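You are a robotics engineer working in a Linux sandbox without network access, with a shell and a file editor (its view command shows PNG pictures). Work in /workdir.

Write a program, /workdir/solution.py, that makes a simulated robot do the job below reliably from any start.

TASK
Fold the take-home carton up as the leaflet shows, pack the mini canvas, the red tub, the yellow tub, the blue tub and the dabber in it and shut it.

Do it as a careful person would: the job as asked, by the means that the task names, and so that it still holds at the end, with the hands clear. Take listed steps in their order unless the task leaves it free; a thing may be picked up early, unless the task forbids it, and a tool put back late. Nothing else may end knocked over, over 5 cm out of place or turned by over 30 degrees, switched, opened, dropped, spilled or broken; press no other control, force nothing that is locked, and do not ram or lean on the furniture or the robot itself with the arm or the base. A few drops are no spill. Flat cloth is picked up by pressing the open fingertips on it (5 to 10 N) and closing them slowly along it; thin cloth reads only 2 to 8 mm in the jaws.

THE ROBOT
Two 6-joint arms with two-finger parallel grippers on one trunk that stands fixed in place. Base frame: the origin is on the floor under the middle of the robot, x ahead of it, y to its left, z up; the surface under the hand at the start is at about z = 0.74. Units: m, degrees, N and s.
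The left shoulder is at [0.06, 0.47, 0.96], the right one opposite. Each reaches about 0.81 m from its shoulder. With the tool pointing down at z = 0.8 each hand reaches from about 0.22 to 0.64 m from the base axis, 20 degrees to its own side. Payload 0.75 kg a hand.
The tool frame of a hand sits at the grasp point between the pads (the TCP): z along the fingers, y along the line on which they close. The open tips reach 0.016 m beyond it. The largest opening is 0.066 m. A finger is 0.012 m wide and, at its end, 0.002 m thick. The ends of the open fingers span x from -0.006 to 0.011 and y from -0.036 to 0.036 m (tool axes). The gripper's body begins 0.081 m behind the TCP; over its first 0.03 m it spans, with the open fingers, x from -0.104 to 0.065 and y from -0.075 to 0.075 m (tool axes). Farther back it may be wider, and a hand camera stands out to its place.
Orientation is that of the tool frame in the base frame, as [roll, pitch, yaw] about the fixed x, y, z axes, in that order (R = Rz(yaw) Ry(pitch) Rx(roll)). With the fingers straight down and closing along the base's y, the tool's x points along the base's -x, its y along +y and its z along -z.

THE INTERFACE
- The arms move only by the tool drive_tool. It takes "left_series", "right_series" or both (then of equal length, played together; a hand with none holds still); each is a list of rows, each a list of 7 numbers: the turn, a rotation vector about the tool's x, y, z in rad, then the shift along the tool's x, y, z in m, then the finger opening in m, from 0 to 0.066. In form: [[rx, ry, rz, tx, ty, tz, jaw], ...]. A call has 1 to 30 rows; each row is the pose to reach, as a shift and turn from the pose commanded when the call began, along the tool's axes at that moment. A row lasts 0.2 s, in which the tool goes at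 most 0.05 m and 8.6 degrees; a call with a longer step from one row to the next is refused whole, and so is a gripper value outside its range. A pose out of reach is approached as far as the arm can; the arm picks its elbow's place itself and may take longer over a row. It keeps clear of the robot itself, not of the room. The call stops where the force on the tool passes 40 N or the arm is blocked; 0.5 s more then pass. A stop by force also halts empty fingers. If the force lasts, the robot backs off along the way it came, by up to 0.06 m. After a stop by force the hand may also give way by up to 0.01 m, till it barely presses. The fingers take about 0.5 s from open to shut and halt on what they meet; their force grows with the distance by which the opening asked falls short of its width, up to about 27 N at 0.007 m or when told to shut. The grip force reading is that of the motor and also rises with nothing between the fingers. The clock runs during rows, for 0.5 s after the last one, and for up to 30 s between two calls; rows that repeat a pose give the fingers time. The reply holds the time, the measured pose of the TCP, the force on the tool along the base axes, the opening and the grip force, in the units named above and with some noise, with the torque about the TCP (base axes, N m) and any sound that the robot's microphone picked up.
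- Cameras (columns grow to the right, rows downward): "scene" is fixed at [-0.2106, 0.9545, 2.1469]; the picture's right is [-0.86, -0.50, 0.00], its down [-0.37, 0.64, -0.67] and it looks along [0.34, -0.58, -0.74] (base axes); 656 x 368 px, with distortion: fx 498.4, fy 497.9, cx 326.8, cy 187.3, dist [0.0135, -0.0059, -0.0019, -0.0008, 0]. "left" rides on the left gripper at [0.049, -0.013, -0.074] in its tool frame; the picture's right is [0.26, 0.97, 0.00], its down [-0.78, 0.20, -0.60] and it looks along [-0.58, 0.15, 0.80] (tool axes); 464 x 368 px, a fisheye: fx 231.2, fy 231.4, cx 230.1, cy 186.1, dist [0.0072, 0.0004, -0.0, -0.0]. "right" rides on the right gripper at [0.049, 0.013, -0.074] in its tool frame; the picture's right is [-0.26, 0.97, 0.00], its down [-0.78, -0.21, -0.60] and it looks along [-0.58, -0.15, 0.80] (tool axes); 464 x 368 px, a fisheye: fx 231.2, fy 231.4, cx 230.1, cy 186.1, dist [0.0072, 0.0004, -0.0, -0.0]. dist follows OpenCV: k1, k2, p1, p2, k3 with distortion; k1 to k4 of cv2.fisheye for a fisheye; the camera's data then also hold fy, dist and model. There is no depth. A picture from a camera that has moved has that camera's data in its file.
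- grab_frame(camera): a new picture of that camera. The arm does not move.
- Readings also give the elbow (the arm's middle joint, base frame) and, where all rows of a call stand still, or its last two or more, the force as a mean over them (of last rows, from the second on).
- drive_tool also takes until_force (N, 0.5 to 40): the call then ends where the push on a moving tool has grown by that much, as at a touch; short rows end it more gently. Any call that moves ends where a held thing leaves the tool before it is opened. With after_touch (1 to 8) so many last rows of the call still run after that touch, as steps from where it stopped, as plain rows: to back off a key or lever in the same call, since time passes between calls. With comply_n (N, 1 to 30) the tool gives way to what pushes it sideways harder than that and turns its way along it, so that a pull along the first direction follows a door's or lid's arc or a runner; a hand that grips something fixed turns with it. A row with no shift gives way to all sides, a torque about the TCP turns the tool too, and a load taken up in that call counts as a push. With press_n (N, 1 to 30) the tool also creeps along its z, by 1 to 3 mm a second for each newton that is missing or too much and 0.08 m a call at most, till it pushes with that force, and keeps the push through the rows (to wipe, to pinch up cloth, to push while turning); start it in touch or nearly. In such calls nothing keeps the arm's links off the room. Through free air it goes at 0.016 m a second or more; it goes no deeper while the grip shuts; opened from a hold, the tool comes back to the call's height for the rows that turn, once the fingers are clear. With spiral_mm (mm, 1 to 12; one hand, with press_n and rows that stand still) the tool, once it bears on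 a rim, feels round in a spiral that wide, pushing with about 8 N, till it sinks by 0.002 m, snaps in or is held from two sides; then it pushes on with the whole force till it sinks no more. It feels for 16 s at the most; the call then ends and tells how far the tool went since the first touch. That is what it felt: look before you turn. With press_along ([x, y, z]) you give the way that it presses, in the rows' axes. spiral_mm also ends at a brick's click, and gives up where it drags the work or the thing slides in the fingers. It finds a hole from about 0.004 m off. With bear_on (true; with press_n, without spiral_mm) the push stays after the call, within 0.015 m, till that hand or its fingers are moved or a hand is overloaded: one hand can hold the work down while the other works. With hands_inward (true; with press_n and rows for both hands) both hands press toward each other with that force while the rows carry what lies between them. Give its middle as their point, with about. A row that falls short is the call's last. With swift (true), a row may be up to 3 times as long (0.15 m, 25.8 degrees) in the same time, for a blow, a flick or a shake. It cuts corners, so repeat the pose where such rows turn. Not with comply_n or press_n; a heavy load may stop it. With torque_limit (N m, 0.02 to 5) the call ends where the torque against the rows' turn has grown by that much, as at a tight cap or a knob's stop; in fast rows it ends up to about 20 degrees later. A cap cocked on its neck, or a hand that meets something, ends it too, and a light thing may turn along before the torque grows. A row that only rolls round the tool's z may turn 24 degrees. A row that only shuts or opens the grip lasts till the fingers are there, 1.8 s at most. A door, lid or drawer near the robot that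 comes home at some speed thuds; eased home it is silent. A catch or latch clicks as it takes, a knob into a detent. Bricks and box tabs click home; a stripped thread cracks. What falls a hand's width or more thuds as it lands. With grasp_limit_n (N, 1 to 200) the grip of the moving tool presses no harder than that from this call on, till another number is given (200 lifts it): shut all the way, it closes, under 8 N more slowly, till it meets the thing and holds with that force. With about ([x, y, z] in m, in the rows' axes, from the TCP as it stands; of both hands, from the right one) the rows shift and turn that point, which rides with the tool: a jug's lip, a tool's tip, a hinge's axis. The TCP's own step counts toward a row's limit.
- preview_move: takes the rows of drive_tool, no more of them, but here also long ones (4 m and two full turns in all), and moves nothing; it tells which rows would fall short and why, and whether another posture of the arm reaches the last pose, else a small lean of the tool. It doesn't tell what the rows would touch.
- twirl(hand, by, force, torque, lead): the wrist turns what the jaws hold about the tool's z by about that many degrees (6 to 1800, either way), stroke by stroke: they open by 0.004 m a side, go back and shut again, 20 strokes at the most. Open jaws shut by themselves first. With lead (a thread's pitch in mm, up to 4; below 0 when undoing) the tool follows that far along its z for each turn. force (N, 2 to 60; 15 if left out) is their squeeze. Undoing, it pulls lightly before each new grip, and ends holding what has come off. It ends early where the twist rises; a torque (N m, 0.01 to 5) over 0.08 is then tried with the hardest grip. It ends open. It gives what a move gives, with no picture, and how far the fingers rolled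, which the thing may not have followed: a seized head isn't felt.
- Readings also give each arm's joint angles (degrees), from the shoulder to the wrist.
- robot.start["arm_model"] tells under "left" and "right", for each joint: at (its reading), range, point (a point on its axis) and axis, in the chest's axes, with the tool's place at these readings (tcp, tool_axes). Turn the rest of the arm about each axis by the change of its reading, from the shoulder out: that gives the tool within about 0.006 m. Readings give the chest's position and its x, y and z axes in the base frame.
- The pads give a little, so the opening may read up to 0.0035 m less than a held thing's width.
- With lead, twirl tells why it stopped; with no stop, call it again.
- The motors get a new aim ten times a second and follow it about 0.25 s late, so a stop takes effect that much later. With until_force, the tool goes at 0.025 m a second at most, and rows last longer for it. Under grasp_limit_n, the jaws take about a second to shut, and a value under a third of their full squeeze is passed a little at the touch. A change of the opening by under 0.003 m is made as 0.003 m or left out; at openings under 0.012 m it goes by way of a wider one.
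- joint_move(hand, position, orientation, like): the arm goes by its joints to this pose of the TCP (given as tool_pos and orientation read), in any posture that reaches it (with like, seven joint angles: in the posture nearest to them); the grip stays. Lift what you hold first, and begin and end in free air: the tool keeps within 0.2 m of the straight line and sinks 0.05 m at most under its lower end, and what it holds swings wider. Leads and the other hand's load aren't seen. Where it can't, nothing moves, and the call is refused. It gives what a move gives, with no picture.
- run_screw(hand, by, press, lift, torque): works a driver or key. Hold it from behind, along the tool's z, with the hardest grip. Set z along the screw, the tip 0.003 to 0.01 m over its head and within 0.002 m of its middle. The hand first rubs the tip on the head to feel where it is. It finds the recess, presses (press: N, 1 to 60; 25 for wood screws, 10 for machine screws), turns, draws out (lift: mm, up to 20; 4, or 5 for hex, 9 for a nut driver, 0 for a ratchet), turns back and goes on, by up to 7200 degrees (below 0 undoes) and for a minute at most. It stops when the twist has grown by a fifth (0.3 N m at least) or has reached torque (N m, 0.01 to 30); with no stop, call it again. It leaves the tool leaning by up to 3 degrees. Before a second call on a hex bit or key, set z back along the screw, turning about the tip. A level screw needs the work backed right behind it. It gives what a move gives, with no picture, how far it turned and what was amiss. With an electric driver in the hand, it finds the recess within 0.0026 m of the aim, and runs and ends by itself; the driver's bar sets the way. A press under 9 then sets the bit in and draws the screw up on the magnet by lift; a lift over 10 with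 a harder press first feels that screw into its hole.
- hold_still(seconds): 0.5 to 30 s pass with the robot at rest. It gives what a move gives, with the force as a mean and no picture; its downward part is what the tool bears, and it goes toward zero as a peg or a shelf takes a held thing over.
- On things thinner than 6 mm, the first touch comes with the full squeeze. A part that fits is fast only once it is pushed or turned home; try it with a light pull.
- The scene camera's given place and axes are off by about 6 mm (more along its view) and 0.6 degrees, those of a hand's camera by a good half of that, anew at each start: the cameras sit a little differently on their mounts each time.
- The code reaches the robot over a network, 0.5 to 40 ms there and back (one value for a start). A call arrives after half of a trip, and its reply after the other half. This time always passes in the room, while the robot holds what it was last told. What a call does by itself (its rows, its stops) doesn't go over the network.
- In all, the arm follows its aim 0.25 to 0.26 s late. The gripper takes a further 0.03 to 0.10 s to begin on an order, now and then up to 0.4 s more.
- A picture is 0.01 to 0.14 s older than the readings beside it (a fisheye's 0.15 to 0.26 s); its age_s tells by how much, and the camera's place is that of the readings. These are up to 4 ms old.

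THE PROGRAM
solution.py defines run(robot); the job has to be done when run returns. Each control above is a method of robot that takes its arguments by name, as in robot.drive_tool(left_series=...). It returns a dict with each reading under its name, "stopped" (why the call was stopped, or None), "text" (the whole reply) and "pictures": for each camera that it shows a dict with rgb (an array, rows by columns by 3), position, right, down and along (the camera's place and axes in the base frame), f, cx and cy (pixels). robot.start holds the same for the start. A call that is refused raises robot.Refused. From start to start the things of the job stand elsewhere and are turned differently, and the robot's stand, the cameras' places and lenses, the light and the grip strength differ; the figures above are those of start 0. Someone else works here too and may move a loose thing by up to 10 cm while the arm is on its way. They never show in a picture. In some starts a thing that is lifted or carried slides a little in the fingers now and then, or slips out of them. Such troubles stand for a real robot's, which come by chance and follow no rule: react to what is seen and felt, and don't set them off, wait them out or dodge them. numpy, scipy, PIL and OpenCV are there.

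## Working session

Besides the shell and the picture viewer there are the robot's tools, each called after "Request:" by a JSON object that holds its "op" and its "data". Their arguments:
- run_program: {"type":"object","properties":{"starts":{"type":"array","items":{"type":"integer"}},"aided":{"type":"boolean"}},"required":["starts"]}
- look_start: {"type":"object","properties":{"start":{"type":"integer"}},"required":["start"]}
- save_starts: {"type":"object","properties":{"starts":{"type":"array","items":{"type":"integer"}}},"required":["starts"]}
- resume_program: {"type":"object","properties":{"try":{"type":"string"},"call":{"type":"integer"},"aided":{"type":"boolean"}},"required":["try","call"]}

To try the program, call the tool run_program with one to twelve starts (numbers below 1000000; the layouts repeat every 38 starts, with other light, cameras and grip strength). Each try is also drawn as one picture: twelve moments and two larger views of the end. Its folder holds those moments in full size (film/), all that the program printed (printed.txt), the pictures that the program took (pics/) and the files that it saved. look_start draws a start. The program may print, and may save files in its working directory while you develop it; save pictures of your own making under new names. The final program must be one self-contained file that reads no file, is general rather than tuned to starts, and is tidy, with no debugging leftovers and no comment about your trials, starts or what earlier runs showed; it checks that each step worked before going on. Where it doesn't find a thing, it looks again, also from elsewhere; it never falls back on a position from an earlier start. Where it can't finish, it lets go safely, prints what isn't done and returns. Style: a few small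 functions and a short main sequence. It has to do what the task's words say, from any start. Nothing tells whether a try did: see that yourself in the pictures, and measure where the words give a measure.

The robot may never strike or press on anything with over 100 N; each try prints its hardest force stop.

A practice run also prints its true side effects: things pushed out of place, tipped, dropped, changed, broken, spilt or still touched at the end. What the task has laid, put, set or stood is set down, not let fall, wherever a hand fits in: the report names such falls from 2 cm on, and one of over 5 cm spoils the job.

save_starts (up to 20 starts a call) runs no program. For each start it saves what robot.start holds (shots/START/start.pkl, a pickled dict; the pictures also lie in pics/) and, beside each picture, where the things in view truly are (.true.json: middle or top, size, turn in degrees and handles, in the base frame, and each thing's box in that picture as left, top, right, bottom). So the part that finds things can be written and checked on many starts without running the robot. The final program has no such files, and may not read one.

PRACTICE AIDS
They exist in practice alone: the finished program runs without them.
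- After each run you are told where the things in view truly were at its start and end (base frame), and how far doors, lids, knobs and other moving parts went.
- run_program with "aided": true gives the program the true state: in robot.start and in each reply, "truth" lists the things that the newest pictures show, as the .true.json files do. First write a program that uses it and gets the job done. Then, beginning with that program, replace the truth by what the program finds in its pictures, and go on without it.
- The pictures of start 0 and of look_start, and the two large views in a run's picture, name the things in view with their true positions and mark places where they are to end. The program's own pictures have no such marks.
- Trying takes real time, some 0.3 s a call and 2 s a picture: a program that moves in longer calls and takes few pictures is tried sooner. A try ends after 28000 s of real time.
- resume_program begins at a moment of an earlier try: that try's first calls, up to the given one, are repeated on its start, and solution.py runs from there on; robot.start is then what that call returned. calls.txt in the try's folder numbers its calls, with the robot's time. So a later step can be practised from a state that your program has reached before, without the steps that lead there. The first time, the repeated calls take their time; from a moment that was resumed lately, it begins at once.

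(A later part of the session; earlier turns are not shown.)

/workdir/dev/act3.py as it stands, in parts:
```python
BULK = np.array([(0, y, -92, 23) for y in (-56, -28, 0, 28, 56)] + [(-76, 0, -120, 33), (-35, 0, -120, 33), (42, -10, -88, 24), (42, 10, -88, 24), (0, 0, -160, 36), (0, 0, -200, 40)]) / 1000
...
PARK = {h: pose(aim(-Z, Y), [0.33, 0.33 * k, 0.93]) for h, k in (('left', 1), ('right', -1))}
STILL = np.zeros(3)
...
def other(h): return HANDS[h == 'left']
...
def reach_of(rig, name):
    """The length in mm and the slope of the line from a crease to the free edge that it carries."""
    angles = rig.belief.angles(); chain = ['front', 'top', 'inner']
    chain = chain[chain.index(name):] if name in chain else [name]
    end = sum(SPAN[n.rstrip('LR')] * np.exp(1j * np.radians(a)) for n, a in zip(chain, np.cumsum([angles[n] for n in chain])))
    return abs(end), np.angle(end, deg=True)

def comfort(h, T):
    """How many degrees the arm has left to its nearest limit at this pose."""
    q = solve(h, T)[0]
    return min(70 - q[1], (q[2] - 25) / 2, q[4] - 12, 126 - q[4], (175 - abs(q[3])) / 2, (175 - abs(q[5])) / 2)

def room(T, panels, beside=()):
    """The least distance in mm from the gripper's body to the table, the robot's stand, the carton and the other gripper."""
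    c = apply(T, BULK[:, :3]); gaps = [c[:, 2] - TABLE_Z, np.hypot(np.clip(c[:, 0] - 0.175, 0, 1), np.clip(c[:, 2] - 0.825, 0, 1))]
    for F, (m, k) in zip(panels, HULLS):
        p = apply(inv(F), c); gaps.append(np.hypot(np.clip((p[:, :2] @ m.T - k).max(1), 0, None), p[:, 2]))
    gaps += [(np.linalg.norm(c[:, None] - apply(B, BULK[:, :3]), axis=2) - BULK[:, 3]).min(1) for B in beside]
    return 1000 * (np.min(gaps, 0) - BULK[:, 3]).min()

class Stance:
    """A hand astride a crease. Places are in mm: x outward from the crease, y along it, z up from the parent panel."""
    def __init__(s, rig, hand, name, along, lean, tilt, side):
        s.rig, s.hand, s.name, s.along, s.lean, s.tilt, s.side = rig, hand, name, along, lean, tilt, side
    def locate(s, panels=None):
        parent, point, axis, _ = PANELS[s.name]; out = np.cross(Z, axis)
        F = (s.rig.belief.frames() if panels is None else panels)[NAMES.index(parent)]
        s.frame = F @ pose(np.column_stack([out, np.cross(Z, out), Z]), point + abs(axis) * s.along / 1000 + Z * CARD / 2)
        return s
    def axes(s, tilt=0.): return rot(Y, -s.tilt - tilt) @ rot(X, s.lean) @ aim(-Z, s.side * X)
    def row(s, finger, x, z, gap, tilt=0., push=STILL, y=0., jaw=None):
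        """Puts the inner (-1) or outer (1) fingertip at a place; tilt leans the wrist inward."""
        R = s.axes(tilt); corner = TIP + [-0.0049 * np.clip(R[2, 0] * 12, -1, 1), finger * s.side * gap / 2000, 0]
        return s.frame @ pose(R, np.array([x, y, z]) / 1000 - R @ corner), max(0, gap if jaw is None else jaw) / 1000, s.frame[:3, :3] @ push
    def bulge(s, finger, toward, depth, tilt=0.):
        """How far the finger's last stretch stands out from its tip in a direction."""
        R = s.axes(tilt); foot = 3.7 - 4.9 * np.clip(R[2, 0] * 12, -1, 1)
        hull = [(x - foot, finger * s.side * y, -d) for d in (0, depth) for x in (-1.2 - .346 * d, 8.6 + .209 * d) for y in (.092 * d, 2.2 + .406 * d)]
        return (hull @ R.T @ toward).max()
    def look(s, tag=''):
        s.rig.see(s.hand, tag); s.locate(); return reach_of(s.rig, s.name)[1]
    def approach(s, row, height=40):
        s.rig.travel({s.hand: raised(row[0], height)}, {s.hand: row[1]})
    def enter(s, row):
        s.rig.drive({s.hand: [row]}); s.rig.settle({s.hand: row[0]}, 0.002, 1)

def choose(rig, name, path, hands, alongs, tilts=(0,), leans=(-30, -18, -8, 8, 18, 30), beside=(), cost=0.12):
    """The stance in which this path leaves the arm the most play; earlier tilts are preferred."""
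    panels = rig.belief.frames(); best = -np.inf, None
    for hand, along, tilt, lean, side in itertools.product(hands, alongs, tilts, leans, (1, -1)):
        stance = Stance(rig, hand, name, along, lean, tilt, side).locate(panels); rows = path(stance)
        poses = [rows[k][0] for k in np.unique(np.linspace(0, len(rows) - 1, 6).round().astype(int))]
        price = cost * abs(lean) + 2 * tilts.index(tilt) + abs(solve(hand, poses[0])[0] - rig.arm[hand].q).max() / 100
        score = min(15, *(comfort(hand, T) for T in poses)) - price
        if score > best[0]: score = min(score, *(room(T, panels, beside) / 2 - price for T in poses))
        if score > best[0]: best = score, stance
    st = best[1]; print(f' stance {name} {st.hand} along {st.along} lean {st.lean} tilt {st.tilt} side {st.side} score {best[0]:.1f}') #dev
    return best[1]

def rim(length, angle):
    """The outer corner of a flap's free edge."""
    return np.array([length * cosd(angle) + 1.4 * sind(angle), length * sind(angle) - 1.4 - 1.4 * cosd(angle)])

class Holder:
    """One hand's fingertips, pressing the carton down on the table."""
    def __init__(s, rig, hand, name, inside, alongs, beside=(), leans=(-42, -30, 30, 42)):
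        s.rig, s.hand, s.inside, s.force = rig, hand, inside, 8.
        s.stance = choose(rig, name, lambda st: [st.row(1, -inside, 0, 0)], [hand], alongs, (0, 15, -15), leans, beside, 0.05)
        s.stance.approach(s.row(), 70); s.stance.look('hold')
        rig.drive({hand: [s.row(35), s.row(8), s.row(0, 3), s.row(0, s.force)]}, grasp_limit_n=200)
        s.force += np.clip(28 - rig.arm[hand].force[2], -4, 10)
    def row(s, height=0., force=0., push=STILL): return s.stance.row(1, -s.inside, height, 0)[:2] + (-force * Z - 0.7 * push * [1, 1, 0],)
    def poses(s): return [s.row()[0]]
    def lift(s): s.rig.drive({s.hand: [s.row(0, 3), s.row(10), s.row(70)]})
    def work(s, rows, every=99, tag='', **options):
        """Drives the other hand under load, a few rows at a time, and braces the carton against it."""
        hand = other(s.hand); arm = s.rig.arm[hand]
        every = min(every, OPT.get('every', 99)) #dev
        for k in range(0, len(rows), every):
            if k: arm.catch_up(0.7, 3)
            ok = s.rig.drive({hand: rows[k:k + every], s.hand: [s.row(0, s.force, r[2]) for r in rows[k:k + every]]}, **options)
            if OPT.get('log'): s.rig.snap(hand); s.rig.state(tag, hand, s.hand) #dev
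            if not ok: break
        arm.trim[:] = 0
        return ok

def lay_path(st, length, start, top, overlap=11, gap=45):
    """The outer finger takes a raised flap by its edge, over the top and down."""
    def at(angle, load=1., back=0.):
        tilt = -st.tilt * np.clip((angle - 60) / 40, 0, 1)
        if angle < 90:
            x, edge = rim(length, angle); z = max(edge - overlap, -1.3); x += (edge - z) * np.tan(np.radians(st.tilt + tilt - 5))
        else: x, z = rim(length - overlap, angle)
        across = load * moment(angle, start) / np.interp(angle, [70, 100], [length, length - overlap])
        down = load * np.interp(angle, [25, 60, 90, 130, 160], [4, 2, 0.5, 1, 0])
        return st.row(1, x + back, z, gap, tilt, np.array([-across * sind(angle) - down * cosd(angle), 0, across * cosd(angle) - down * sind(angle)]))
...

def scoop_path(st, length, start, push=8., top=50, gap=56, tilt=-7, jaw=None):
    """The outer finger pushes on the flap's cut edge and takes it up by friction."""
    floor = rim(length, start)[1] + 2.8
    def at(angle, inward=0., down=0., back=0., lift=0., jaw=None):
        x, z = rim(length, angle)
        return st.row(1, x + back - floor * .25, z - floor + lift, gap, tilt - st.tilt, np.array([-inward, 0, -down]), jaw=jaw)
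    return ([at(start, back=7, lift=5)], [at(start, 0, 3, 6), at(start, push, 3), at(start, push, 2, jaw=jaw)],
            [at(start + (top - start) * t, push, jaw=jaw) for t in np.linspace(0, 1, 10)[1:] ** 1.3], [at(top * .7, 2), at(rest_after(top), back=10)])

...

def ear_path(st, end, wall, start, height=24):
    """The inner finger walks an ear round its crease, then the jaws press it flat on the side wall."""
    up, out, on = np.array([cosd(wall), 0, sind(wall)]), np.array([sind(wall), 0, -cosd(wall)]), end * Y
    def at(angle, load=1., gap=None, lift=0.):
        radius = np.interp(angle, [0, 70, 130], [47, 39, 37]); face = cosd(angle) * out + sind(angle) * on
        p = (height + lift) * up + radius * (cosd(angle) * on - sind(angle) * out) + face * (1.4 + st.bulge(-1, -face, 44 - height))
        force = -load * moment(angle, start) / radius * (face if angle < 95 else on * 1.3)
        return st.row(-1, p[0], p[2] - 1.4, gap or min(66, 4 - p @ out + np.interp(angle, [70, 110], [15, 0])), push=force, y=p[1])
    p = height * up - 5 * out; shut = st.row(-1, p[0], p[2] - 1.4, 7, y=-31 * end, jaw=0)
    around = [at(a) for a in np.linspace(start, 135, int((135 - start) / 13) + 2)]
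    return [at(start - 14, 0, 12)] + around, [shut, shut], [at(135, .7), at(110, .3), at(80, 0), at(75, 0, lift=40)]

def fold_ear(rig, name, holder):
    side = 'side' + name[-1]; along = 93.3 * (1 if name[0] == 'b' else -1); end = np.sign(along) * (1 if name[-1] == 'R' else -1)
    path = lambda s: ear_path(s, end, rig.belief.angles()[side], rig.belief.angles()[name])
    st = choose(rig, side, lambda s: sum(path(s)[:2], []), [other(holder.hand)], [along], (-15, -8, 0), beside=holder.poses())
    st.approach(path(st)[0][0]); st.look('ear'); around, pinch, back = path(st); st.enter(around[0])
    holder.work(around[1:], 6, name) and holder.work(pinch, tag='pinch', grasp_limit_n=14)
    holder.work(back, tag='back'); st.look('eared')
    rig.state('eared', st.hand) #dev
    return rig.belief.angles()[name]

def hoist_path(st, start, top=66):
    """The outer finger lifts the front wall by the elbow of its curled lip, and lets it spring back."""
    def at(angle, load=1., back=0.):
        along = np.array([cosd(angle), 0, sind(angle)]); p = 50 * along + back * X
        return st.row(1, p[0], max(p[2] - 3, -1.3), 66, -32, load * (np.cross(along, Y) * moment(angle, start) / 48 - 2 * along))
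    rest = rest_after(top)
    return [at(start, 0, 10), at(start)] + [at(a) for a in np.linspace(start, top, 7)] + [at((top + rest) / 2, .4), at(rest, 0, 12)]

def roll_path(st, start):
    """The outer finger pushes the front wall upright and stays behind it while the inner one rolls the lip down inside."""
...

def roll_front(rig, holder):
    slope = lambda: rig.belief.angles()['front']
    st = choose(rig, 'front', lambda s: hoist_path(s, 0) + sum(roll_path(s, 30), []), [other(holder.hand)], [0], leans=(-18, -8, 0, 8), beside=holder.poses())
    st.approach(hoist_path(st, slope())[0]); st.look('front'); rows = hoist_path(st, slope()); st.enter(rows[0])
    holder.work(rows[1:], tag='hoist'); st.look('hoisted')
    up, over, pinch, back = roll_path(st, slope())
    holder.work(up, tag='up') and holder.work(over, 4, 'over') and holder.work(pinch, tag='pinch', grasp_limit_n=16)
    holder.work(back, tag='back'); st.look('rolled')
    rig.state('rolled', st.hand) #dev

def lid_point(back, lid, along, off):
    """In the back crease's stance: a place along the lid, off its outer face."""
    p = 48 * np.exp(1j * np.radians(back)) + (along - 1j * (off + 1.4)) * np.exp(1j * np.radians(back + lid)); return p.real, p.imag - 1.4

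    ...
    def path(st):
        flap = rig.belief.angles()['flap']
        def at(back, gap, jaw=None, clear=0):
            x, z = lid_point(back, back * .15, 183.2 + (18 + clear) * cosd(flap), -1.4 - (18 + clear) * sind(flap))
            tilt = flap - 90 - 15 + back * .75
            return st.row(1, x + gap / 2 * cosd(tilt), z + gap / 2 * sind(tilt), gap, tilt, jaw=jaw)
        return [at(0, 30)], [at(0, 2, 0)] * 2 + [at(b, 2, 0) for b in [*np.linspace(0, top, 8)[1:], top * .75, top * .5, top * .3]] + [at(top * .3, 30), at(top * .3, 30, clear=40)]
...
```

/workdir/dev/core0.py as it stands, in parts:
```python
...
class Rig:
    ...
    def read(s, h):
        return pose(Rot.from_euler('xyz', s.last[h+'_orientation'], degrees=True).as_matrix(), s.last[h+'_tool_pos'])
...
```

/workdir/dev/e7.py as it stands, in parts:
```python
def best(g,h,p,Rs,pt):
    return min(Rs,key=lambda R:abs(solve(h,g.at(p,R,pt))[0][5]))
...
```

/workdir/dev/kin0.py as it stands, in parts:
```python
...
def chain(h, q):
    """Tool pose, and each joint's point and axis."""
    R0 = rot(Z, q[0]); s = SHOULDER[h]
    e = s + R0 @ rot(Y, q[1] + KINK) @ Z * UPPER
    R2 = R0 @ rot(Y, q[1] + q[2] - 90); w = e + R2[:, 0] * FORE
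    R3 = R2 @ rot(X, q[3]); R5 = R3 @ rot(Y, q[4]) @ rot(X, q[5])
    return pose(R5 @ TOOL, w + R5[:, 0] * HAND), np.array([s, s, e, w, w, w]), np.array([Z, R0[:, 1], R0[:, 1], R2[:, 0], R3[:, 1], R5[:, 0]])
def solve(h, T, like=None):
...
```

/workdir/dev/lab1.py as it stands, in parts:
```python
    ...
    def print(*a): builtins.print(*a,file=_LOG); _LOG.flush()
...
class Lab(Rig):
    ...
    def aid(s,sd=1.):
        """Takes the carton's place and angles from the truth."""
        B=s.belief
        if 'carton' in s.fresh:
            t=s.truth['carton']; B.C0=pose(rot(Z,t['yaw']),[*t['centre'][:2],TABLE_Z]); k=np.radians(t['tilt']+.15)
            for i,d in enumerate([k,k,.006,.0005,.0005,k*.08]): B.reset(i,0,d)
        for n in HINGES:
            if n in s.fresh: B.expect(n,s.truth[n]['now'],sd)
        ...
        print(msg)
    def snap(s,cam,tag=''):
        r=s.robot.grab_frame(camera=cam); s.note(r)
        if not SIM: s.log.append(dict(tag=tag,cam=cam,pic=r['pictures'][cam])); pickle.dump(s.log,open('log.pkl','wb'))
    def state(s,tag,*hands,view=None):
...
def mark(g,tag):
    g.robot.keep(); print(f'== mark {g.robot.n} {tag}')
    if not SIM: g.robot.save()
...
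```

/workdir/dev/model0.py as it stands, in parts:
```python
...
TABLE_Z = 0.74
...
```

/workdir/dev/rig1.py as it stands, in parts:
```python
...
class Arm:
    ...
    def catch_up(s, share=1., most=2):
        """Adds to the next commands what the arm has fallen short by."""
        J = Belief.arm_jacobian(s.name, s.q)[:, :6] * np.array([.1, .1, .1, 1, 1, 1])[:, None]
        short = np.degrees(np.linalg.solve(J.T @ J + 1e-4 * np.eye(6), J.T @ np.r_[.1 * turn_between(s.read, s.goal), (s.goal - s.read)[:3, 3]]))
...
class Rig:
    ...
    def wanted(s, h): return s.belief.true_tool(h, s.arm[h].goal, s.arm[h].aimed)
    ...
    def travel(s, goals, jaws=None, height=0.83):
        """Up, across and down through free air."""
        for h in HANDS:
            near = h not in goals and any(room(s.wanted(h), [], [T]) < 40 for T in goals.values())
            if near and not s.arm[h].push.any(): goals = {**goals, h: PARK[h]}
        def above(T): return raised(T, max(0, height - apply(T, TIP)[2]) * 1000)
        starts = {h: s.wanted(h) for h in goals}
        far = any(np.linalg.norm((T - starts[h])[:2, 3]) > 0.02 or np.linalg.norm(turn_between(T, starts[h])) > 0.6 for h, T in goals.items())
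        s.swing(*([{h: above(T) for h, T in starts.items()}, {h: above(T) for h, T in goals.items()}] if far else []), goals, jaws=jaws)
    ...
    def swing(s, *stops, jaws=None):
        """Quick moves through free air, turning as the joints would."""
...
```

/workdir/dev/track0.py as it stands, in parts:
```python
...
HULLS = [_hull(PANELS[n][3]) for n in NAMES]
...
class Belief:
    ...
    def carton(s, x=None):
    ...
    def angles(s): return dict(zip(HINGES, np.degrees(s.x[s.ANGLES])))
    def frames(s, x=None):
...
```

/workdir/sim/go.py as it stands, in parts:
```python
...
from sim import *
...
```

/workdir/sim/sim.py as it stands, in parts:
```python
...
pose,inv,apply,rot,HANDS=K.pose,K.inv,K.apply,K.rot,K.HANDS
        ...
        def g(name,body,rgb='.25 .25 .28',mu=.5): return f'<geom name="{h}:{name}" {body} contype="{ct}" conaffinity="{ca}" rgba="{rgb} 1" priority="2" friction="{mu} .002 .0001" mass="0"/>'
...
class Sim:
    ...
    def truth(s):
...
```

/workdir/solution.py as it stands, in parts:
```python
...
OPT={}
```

View /workdir/scratch/a.png

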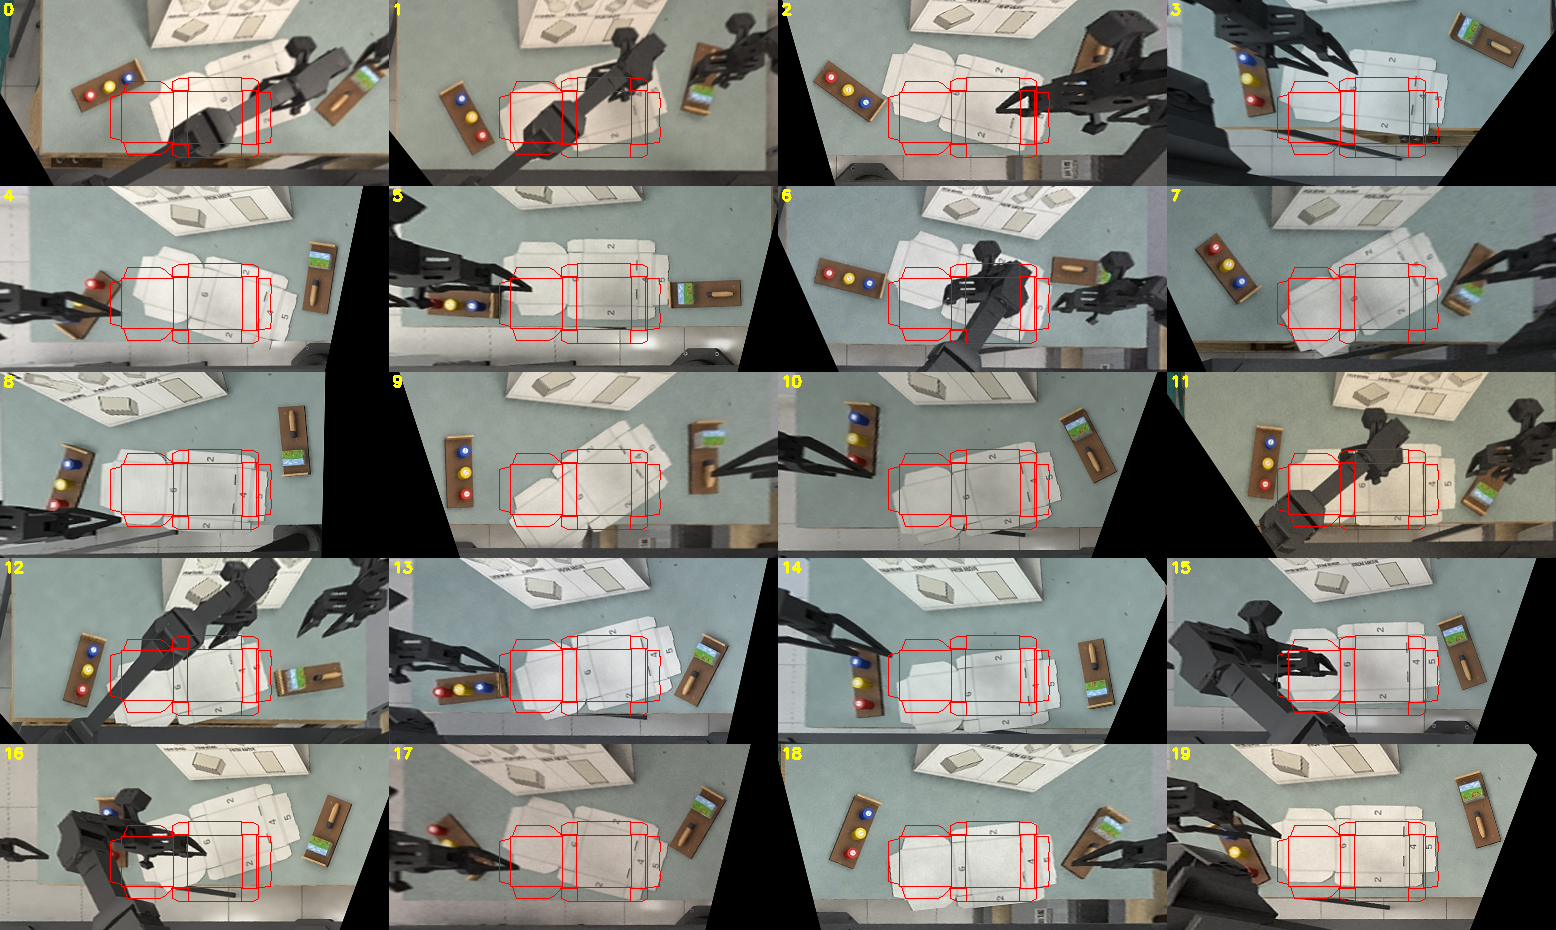

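```bash
cd /workdir && python3 - <<'EOF'
s=open('dev/act3.py').read()
a=s.index('def room('); b=s.index('class Stance')
s=s[:a]+'''def balls(h, T):
    """Spheres (centre, radius) that cover a gripper and its forearm."""
    elbow, wrist = chain(h, solve(h, T)[0])[1][2:4]
    return np.vstack([apply(T, BULK[:, :3]), np.linspace(elbow, wrist, 6)[:-1]]), np.r_[BULK[:, 3], [0.04] * 5]

def room(h, T, panels=(), beside=()):
    """The least distance in mm from an arm to the table, the robot's stand, the carton and the other arm."""
    c, r = balls(h, T); gaps = [c[:, 2] - TABLE_Z, np.hypot(np.clip(c[:, 0] - 0.175, 0, 1), np.clip(c[:, 2] - 0.825, 0, 1))]
    for F, (m, k) in zip(panels, HULLS):
        p = apply(inv(F), c); gaps.append(np.hypot(np.clip((p[:, :2] @ m.T - k).max(1), 0, None), p[:, 2]))
    gaps += [(np.linalg.norm(c[:, None] - c2, axis=2) - r2).min(1) - 0.015 for c2, r2 in beside]
    return 1000 * (np.min(gaps, 0) - r).min()

'''+s[b:]
s=s.replace("def axes(s, tilt=0.): return rot(Y, -s.tilt - tilt)","def axes(s, tilt=0.): return rot(Z, -np.clip(s.lean, -s.yaw, s.yaw)) @ rot(Y, -s.tilt - tilt)")
s=s.replace("    def __init__(s, rig, hand, name, along, lean, tilt, side):","    yaw = 0.\n    def __init__(s, rig, hand, name, along, lean, tilt, side):")
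a=s.index('def choose('); b=s.index('def rim(')
s=s[:a]+'''def some(rows, n=6): return [rows[k][0] for k in np.unique(np.linspace(0, len(rows) - 1, n).round().astype(int))]

def choose(rig, name, path, hand, alongs, tilts=(0,), leans=(-30, -18, -8, 8, 18, 30), beside=(), cost=0.12):
    """The stance in which this path leaves the arm the most play; earlier tilts and places are preferred."""
    panels = rig.belief.frames(); best = -np.inf, None; beside = [balls(other(hand), T) for T in beside]
    for along, tilt, lean, side in itertools.product(alongs, tilts, leans, (1, -1)):
        stance = Stance(rig, hand, name, along, lean, tilt, side).locate(panels); poses = some(path(stance))
        price = cost * abs(lean) + 2 * tilts.index(tilt) + abs(along - alongs[0]) / 20 + abs(solve(hand, poses[0])[0] - rig.arm[hand].q).max() / 100
        score = min(15, *(comfort(hand, T) for T in poses)) - price
        if score > best[0]: score = min(score, *(room(hand, T, panels, beside) / 2 - price for T in poses))
        if score > best[0]: best = score, stance
    st = best[1]; print(f' stance {name} {st.hand} along {st.along} lean {st.lean} tilt {st.tilt} side {st.side} score {best[0]:.1f}') #dev
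    return best[1]

'''+s[b:]
a=s.index('class Holder'); b=s.index('    def work(')
s=s[:a]+'''class Holder:
    """One hand's fingertips, pressing the carton down on the table in line with the other hand's push."""
    def __init__(s, worker, rows, inside, name=None, along=None):
        s.rig, s.hand, s.inside, s.force = worker.rig, other(worker.hand), inside, 2.
        along = worker.along if along is None else along
        s.stance = choose(s.rig, name or worker.name, lambda st: [st.row(1, -inside, 0, 0)], s.hand, [along, along - 20, along + 20],
                          (0, 15, -15, 30, -30, 42, -42), (-42, -30, -15, 0, 15, 30, 42), some(rows), 0.03)
        s.stance.approach(s.row(), 70); s.stance.look('hold')
        s.rig.drive({s.hand: [s.row(35), s.row(8), s.row(0, s.force)]}, grasp_limit_n=200)
        for _ in range(3):
            more = np.clip(0.6 * (26 - np.linalg.norm(s.rig.arm[s.hand].force)), -3, min(6, 15 - s.force))
            if abs(more) < 1.5: break
            s.force += more; s.rig.drive({s.hand: [s.row(0, s.force)]})
        print(f'  holds {s.force:.1f} reads {s.rig.arm[s.hand].force.round(0)}') #dev
    def row(s, height=0., force=0., push=STILL): return s.stance.row(1, -s.inside, height, 0)[:2] + (-force * Z - 0.55 * push * [1, 1, 0],)
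    def lift(s): s.rig.drive({s.hand: [s.row(0, 2), s.row(10), s.row(70)]})
'''+s[b:]
a=s.index('def scoop_path'); b=s.index('def ear_path')
s=s[:a]+'''def scoop_row(st, length, start, angle, inward=0., down=0., back=0., lift=0.):
    """The outer fingertip against a flap's cut edge, as far below it as when it stood on the table."""
    floor = rim(length, max(0, start))[1] + 2.8; x, z = rim(length, max(0, angle))
    return st.row(1, x + back - floor * .2, z - floor + lift, 62, SCOOP_TILT[0] - st.tilt, np.array([-inward, 0, -down]))
SCOOP_TILT = [-7]

def scoop(rig, st, holder, length, firm=6.5):
    """Pushes on the flap's cut edge and takes it up by friction, till it stays open far enough for a finger."""
    arm = rig.arm[st.hand]; at = lambda *a, **k: scoop_row(st, length, start, *a, **k); start = st.look('lay')
    for attempt in range(8):
        if start > 13: break
        press = 4; press, st.yaw, firm = rig.pick((3, 9), (0, 6), (firm * .75, firm * 1.15)) #dev
        st.enter(at(start, back=5, lift=5)); start = st.look('low'); st.enter(at(start, back=4, lift=4)); push = firm + 2
        holder.work([at(start, 0, 1, 3), at(start, 0, 2, -1), at(start, push, 2), at(start, push, 2)])
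        if start < 2:
            push += np.clip(firm - arm.grip, -2, 5); holder.work([at(start, push, press)] * 2)
        g0 = arm.grip #dev
        holder.work([at(start + a, push) for a in (1.5, 3, 5, 7, 9, 12, 15, 18, 22)]); g1 = arm.grip
        if arm.grip > 0.8: holder.work([at(start + a, push * k) for a, k in ((27, 1), (33, .9), (39, .8), (45, .7))])
        holder.work([at(start + 30, 0, 0, 4), at(start + 20, 0, 0, 14, 3)]); before, start = start, st.look('scooped')
        t = rig.truth['carton']; print(f'SCOOP {st.name} lean {st.lean} yaw {st.yaw} N{press} firm {firm:.1f} F{push:.0f} g{g0} {g1} {before:.1f} -> {start:.1f}', t['centre'][:2], t['yaw']); firm = 6.5 if st.name != 'top' else 2.5 #dev
    st.yaw = 0
    return start

def lay(rig, name, hand, alongs, top, inside, hold=None, firm=6.5):
    """Folds a flap right over, so that it springs back to about upright."""
    length, angle = reach_of(rig, name); path = lambda s: lay_path(s, length, max(angle, 15), top)
    whole = lambda s: [scoop_row(s, length, 0, 0, back=5)] + path(s)
    st = choose(rig, name, whole, hand, alongs, (-20, -10, 0), (-30, -18, -8, 0, 8, 18, 30), cost=0.2)
    holder = Holder(st, whole(st), inside, hold)
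    st.approach(scoop_row(st, length, angle, angle, back=5, lift=5)); angle = scoop(rig, st, holder, length, firm)
    if angle > 10:
        st.enter(path(st)[0]); holder.work(path(st)[1:], 5, 'lay')
        holder.work([st.row(1, -15, length * .7, 45, -st.tilt), st.row(1, 0, length + 20, 45, -st.tilt)]); angle = st.look('laid')
    rig.state('laid', st.hand) #dev
    holder.lift()
    return angle

def slide(rig, target):
    """Both hands press lightly on the flat blank and carry it over the table."""
    spots = {'left': 190, 'right': -70}
    st = {h: choose(rig, 'sideL', lambda s: [s.row(1, -91, 0, 0)], h, [v], (0, 15, -15), (-42, -30, -15, 15, 30, 42), cost=0.03) for h, v in spots.items()}
    def rows(height, force=0., move=np.eye(4)): return {h: (move @ s.row(1, -91, height, 0)[0], 0, -force * Z) for h, s in st.items()}
    def drive(*steps): return rig.drive({h: [k[h] for k in steps] for h in HANDS}, step=0.01, turn=2.5)
    rig.travel({h: r[0] for h, r in rows(50).items()}, dict.fromkeys(HANDS, 0))
    for s in st.values(): s.look('slide')
    rig.drive({h: [rows(8)[h], rows(0, 3)[h]] for h in HANDS}, grasp_limit_n=200)
    rig.snap('left'); rig.state('pressed', 'left'); rig.state('pressed', 'right') #dev
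    move = target @ inv(rig.belief.carton()); drive(rows(0, 3, move))
    rig.snap('left'); rig.state('slid', 'left'); rig.state('slid', 'right') #dev
    for h in HANDS: rig.arm[h].catch_up(1, 4)
    drive(rows(0, 3, move))
    rig.snap('left'); rig.state('slid', 'left'); rig.state('slid', 'right') #dev
    for h in HANDS: rig.arm[h].trim[:] = 0
    rig.drive({h: [rows(5, 0, move)[h], rows(50, 0, move)[h]] for h in HANDS})

'''+s[b:]
s=s.replace('''def fold_ear(rig, name, holder):''','''def fold_ear(rig, name, hand):''')
s=s.replace('''[other(holder.hand)], [along], (-15, -8, 0), beside=holder.poses())
''','''hand, [along], (-15, -8, 0))
    holder = Holder(st, sum(path(st)[:2], []), 60, along=-0.6 * along)
''')
s=s.replace('''    rig.state('eared', st.hand) #dev
''','''    rig.state('eared', st.hand) #dev
    holder.lift()
''')
s=s.replace("def roll_front(rig, holder):","def roll_front(rig, hand):")
s=s.replace('''[other(holder.hand)], [0], leans=(-18, -8, 0, 8), beside=holder.poses())
''','''hand, [0], leans=(-18, -8, 0, 8))
    holder = Holder(st, sum(roll_path(st, 30), []), 135)
''')
s=s.replace('''    rig.state('rolled', st.hand) #dev
''','''    rig.state('rolled', st.hand) #dev
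    holder.lift()
''')
s=s[:s.index('def lid_point')]
open('dev/act4.py','w').write(s)
r=open('dev/rig1.py').read()
r=r.replace("any(room(s.wanted(h), [], [T]) < 40 for T in goals.values())","any(room(h, s.wanted(h), [], [balls(k, T)]) < 25 for k, T in goals.items())")
open('dev/rig1.py','w').write(r)
l=open('dev/lab1.py').read()
l=l.replace("    def snap(s,cam","""    def pick(s,*opts):
        s.rng=s.__dict__.get('rng') or np.random.default_rng(int(s.mount['left'][0,3]*1e7)); return [o[s.rng.integers(len(o))] for o in opts]
    def snap(s,cam""")
open('dev/lab1.py','w').write(l)
EOF
cat > dev/g5.py <<'EOF'
def main(g):
    A=lambda n:g.belief.angles()[n]
    def need(n,lo):
        g.aid(); assert A(n)>lo,(n,A(n)); mark(g,n)
        if OPT.get('upto')==n: raise KeyboardInterrupt
    try:
        if not hasattr(g,'begun'):
            g.begun=1; g.swing(PARK)
            if not OPT.get('fixed'): slide(g,pose(np.eye(3),[*OPT.get('to',(.39,-.075)),TABLE_Z])); need('lid',-5)
        for n,hand,alongs in (('sideR','right',[-20,-40,-60,0]),('sideL','right',[-20,-40,-60,0])):
            for _ in range(2):
                if A(n)<66: lay(g,n,hand,alongs,140,115); need(n,40)
        OPT['log']=1
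        for n,hand in (('fearL','right'),('fearR','right'),('bearL','left'),('bearR','left')):
            if A(n)<60: fold_ear(g,n,hand); need(n,70)
        if A('top')<30: lay(g,'top','right',[0,-50,50],155,135,'front',2.5); need('top',20)
        if A('front')<80: roll_front(g,'right'); need('front',80)
        for n,alongs,inside in (('wingR',[215,235],110),('wingL',[215,235],110),('flap',[0,-30,30],150)):
            if A(n)<60: lay(g,n,'left',alongs,165,inside); need(n,60)
    except KeyboardInterrupt: pass
EOF
sed -i 's/^        every = min(every, OPT.get(.every., 99)) #dev/&/' dev/act4.py
python3 sim/go.py act4,g5 "C=(.43,-.09,12),off=1,edge=.24,cols=8,mu_f=.45,mu_t=.35,opts=dict(upto='sideL')" | grep -v '^ see' | cut -c1-200
```

```text
 stance sideL left along 190 lean -15 tilt 0 side -1 score 14.0
 stance sideL right along -70 lean -15 tilt 0 side -1 score 13.8
#6 pressed t=4.7 | l [-4 196  4] e[-3 1 -0] F[-1 1 8] gap 0.0/17 | | [0.43, -0.09, 0.741] 12 0
       l:p>lid[0,0,-7] l:m>lid[0,0,-7] r:p>base[1,1,-2] r:m>base[1,1,-5] 
#6 pressed t=4.7 | r [-4 -66  4] e[-3 -1 -0] F[-2 -1 9] gap 0.0/17 | | [0.43, -0.09, 0.741] 12 0
       l:p>lid[0,0,-7] l:m>lid[0,0,-7] r:p>base[1,1,-2] r:m>base[1,1,-5] 
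#8 slid t=6.4 | l [1 202  4] e[-4 -3 -0] F[2 -5 -4] gap 0.0/17 | | [0.424, -0.083, 0.742] 11 0
       l:p>lid[0,1,-1] l:m>lid[0,0,-1] r:p>base[0,0,-2] r:m>base[0,0,-1] 
#8 slid t=6.4 | r [-43 -53  4] e[2 -3 -0] F[6 2 -5] gap 0.0/17 | | [0.424, -0.083, 0.742] 11 0
       l:p>lid[0,1,-1] l:m>lid[0,0,-1] r:p>base[0,0,-2] r:m>base[0,0,-1] 
#10 slid t=7.1 | l [4 207  4] e[3 2 0] F[1 -4 -2] gap 0.0/17 | | [0.424, -0.082, 0.741] 10 0
        
#10 slid t=7.1 | r [-46 -49  4] e[-2 2 -0] F[5 2 -5] gap 0.0/17 | | [0.424, -0.082, 0.741] 10 0
        
== mark 11 lid
 stance sideR right along -60 lean 30 tilt 0 side 1 score -8.9
 stance sideR left along -40 lean -42 tilt 0 side 1 score 4.3
  holds 13.3 reads [-7. 12. 21.]
SCOOP sideR lean 30 yaw 6 N9 firm 7.5 F13 g2.5 4.3 0.1 -> 16.6 [0.421, -0.085] 10
#37 laid t=33.5 | r [70 -57 74] e[1 -1 0] F[1 1 -5] gap 45.0/0 | sideR=75 | [0.421, -0.085, 0.741] 10 0
       l:p>base[0,-1,-9] l:m>base[0,-1,-8] 
== mark 38 sideR
 stance sideL right along -40 lean 0 tilt -20 side 1 score 12.2
 stance sideL left along -20 lean 42 tilt 0 side 1 score -5.1
  holds 13.8 reads [-8. 11. 21.]
SCOOP sideL lean 0 yaw 6 N9 firm 4.9 F9 g3.0 0 -0.1 -> 4.0 [0.425, -0.089] 10
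SCOOP sideL lean 0 yaw 0 N3 firm 4.9 F7 g2.6 2.8 4.0 -> 24.2 [0.425, -0.089] 10
#69 laid t=67.3 | r [-71 -40 71] e[-0 0 -0] F[6 4 -7] gap 45.0/0 | sideL=73 | [0.427, -0.089, 0.741] 10 0
       l:p>base[1,-2,-9] l:m>base[1,-2,-11] 
== mark 70 sideL
== mark 70 end
wall 20.3 peak 25
```

```bash
cd /workdir && python3 - <<'EOF'
s=open('dev/act4.py').read()
a=s.index('class Holder'); b=s.index("        s.stance.approach(s.row(), 70)")
s=s[:a]+'''def pair(rig, name, path, hand, alongs, inside, hold=None, offset=0, **ranges):
    """Stances for the working hand and for the one that holds the carton down in line with its push."""
    def holding(along, beside):
        return choose(rig, hold or name, lambda st: [st.row(1, -inside, 0, 0)], other(hand), [along + offset + k for k in (0, -20, 20, -40, 40)],
                      (0, 15, -15, 30, -30, 42, -42), (-42, -30, -15, 0, 15, 30, 42), beside, 0.03)
    worker = choose(rig, name, path, hand, alongs, beside=[holding(alongs[0], ()).row(1, -inside, 0, 0)[0]], **ranges)
    return worker, Holder(holding(worker.along, some(path(worker))), inside)

class Holder:
    """One hand's fingertips, pressing the carton down on the table."""
    def __init__(s, stance, inside):
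        s.stance, s.rig, s.hand, s.inside, s.force = stance, stance.rig, stance.hand, inside, 2.
'''+s[b:]
s=s.replace('''    st = choose(rig, name, whole, hand, alongs, (-20, -10, 0), (-30, -18, -8, 0, 8, 18, 30), cost=0.2)
    holder = Holder(st, whole(st), inside, hold)
''','''    st, holder = pair(rig, name, whole, hand, alongs, inside, hold, tilts=(-20, -10, 0), leans=(-30, -18, -8, 0, 8, 18, 30), cost=0.2)
''')
s=s.replace('''    st = choose(rig, side, lambda s: sum(path(s)[:2], []), hand, [along], (-15, -8, 0))
    holder = Holder(st, sum(path(st)[:2], []), 60, along=-0.6 * along)
''','''    st, holder = pair(rig, side, lambda s: sum(path(s)[:2], []), hand, [along], 60, offset=-1.4 * along, tilts=(-15, -8, 0))
''')
s=s.replace('''    st = choose(rig, 'front', lambda s: hoist_path(s, 0) + sum(roll_path(s, 30), []), hand, [0], leans=(-18, -8, 0, 8))
    holder = Holder(st, sum(roll_path(st, 30), []), 135)
''','''    st, holder = pair(rig, 'front', lambda s: hoist_path(s, 0) + sum(roll_path(s, 30), []), hand, [0], 135, leans=(-18, -8, 0, 8))
''')
s=s.replace("rows(0, 3)","rows(0, 8)").replace("rows(0, 3, move)","rows(0, 8, move)")
s=s.replace("price = cost * abs(lean) + 2 * tilts.index(tilt)","price = cost * abs(lean) + min(2, 20 * cost) * tilts.index(tilt)")
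open('dev/act4.py','w').write(s)
EOF
python3 sim/go.py act4,g5 "C=(.43,-.09,12),off=1,edge=.24,cols=8,mu_f=.45,mu_t=.35,opts=dict()" | grep -v -e '^ see' -e '^  *[lr]:' -e '^ *$' -e ' lay t' -e 'back t'| cut -c1-160
```

```text
 stance sideL left along 190 lean -15 tilt 0 side -1 score 14.0
 stance sideL right along -70 lean -15 tilt 0 side -1 score 13.8
#6 pressed t=4.7 | l [-4 196  4] e[-3 1 -0] F[-2 2 14] gap 0.0/17 | | [0.43, -0.09, 0.742] 12 0
#6 pressed t=4.7 | r [-5 -67  4] e[-4 -1 -0] F[-4 -2 16] gap 0.0/17 | | [0.43, -0.09, 0.742] 12 0
#8 slid t=6.4 | l [-3 199  4] e[-6 -7 -0] F[1 -7 1] gap 0.0/17 | | [0.422, -0.083, 0.741] 10 0
#8 slid t=6.4 | r [-34 -60  4] e[8 -9 -0] F[8 1 -1] gap 0.0/17 | | [0.422, -0.083, 0.741] 10 0
#10 slid t=7.1 | l [-1 201  4] e[-1 0 0] F[0 -6 2] gap 0.0/17 | | [0.42, -0.078, 0.742] 9 0
#10 slid t=7.1 | r [-43 -56  4] e[-3 1 -0] F[6 1 0] gap 0.0/16 | | [0.42, -0.078, 0.742] 9 0
== mark 11 lid
 stance sideR left along 20 lean -30 tilt 0 side 1 score 11.7
 stance sideR right along -60 lean 30 tilt 0 side 1 score -7.1
 stance sideR left along -20 lean -42 tilt 0 side 1 score 8.4
  holds 11.6 reads [-7. 12. 19.]
SCOOP sideR lean 30 yaw 6 N9 firm 7.5 F13 g2.2 4.2 -0.3 -> 14.8 [0.415, -0.08] 8
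#36 laid t=33.0 | r [76 -55 74] e[1 -1 0] F[1 1 -5] gap 45.0/0 | sideR=69 | [0.41, -0.081, 0.741] 7 0
== mark 37 sideR
 stance sideL left along 20 lean 42 tilt 0 side -1 score 11.0
 stance sideL right along -60 lean 0 tilt -10 side -1 score 6.2
 stance sideL left along -20 lean 42 tilt 15 side -1 score -4.3
   !! None ['left hand out of reach: row 4 joint 1 at its end [-47.  70.  39. -46.  51.  55.]']
   !! None ['left hand out of reach: row 1 joint 1 at its end [-47.  72.  39. -46.  51.  55.]']
   !! None ['left hand out of reach: row 1 joint 1 at its end [-47.  73.  39. -46.  51.  55.]']
  holds 14.0 reads [-3.  4.  4.]
   !! None ['left hand out of reach: row 1 joint 1 at its end [-47.  75.  39. -45.  52.  54.]']
   !! None ['left hand out of reach: row 1 joint 1 at its end [-49.  76.  38. -45.  53.  54.]']
   !! None ['left hand out of reach: row 1 joint 1 at its end [-51.  76.  37. -45.  54.  53.]']
   !! None ['left hand out of reach: row 1 joint 1 at its end [-50.  76.  38. -45.  54.  54.]']
SCOOP sideL lean 0 yaw 6 N9 firm 4.9 F12 g1.1 0 -0.1 -> -0.1 [0.43, -0.077] 11
   !! None ['left hand out of reach: row 1 joint 1 at its end [-47.  75.  39. -45.  52.  54.]']
   !! None ['left hand out of reach: row 1 joint 1 at its end [-49.  76.  38. -45.  53.  54.]']
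   !! None ['left hand out of reach: row 1 joint 1 at its end [-51.  76.  37. -45.  54.  53.]']
   !! None ['left hand out of reach: row 1 joint 1 at its end [-50.  76.  37. -45.  54.  54.]']
SCOOP sideL lean 0 yaw 0 N3 firm 4.9 F12 g0.0 0 -0.1 -> -0.1 [0.446, -0.072] 13
   !! None ['left hand out of reach: row 1 joint 1 at its end [-47.  75.  39. -45.  52.  54.]']
   !! None ['left hand out of reach: row 1 joint 1 at its end [-49.  76.  38. -45.  53.  54.]']
   !! None ['left hand out of reach: row 1 joint 1 at its end [-51.  76.  37. -45.  54.  53.]']
   !! None ['left hand out of reach: row 1 joint 1 at its end [-51.  76.  37. -45.  54.  54.]']
SCOOP sideL lean 0 yaw 0 N3 firm 4.9 F12 g0.0 0 -0.1 -> -0.2 [0.461, -0.067] 16
   !! None ['left hand out of reach: row 1 joint 1 at its end [-47.  75.  39. -45.  52.  54.]']
   !! None ['left hand out of reach: row 1 joint 1 at its end [-50.  76.  38. -45.  53.  54.]']
   !! None ['left hand out of reach: row 1 joint 1 at its end [-52.  77.  36. -45.  55.  53.]']
   !! None ['left hand out of reach: row 1 joint 1 at its end [-52.  77.  37. -45.  54.  53.]']
SCOOP sideL lean 0 yaw 6 N3 firm 7.5 F14 g0.0 0 -0.2 -> -0.1 [0.474, -0.063] 18
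   !! None ['left hand out of reach: row 1 joint 1 at its end [-47.  75.  39. -45.  52.  54.]']
   !! None ['left hand out of reach: row 1 joint 1 at its end [-49.  75.  38. -45.  53.  54.]']
   !! None ['left hand out of reach: row 1 joint 1 at its end [-51.  76.  37. -45.  54.  53.]']
   !! None ['left hand out of reach: row 1 joint 1 at its end [-51.  76.  37. -45.  54.  54.]']
SCOOP sideL lean 0 yaw 0 N3 firm 4.9 F12 g0.0 0 -0.0 -> -0.1 [0.487, -0.058] 21
   !! None ['left hand out of reach: row 1 joint 1 at its end [-47.  75.  39. -45.  52.  54.]']
   !! None ['left hand out of reach: row 1 joint 1 at its end [-50.  76.  38. -45.  53.  54.]']
   !! None ['left hand out of reach: row 1 joint 1 at its end [-52.  77.  36. -45.  54.  53.]']
   !! None ['left hand out of reach: row 1 joint 1 at its end [-52.  76.  37. -45.  54.  53.]']
SCOOP sideL lean 0 yaw 6 N9 firm 7.5 F14 g0.2 0 -0.1 -> -0.1 [0.5, -0.053] 23
   !! None ['left hand out of reach: row 1 joint 1 at its end [-47.  75.  39. -45.  52.  54.]']
   !! None ['left hand out of reach: row 1 joint 1 at its end [-49.  75.  38. -45.  53.  54.]']
   !! None ['left hand out of reach: row 1 joint 1 at its end [-51.  76.  37. -45.  54.  53.]']
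   !! None ['left hand out of reach: row 1 joint 1 at its end [-51.  76.  37. -45.  54.  54.]']
SCOOP sideL lean 0 yaw 6 N3 firm 4.9 F12 g0.0 0 -0.1 -> -0.2 [0.512, -0.047] 26
   !! None ['left hand out of reach: row 1 joint 1 at its end [-47.  75.  39. -45.  52.  54.]']
   !! None ['left hand out of reach: row 1 joint 1 at its end [-50.  76.  38. -45.  53.  54.]']
   !! None ['left hand out of reach: row 1 joint 1 at its end [-52.  77.  36. -45.  54.  53.]']
   !! None ['left hand out of reach: row 1 joint 1 at its end [-52.  76.  36. -45.  54.  53.]']
SCOOP sideL lean 0 yaw 6 N9 firm 7.5 F14 g0.1 0 -0.2 -> -0.1 [0.523, -0.041] 28
#109 laid t=102.6 | r [-137 -55  23] e[-1 0 -0] F[6 1 -7] gap 62.0/0 | | [0.523, -0.041, 0.741] 28 0
        {('right:fisheye', 'left:fingerm'): np.float64(8.3), ('left:housing', 'right:fisheye'): np.float64(11.8), ('right:wrist', 'left:housing'): np.float64(6.
   !! None ['left hand out of reach: row 1 joint 1 at its end [-47.  75.  39. -45.  51.  54.]']
Traceback (most recent call last):
  File "/workdir/dev/lab1.py", line 86, in run
    try: main(g)
         ~~~~^^^
  File "/workdir/dev/g5.py", line 12, in main
    if A(n)<66: lay(g,n,hand,alongs,140,115); need(n,40)
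                                              ~~~~^^^^^^
  File "/workdir/dev/g5.py", line 4, in need
    g.aid(); assert A(n)>lo,(n,A(n)); mark(g,n)
                    ^^^^^^^
AssertionError: ('sideL', np.float64(-0.1))
== mark 110 end
wall 28.8 peak 23
```

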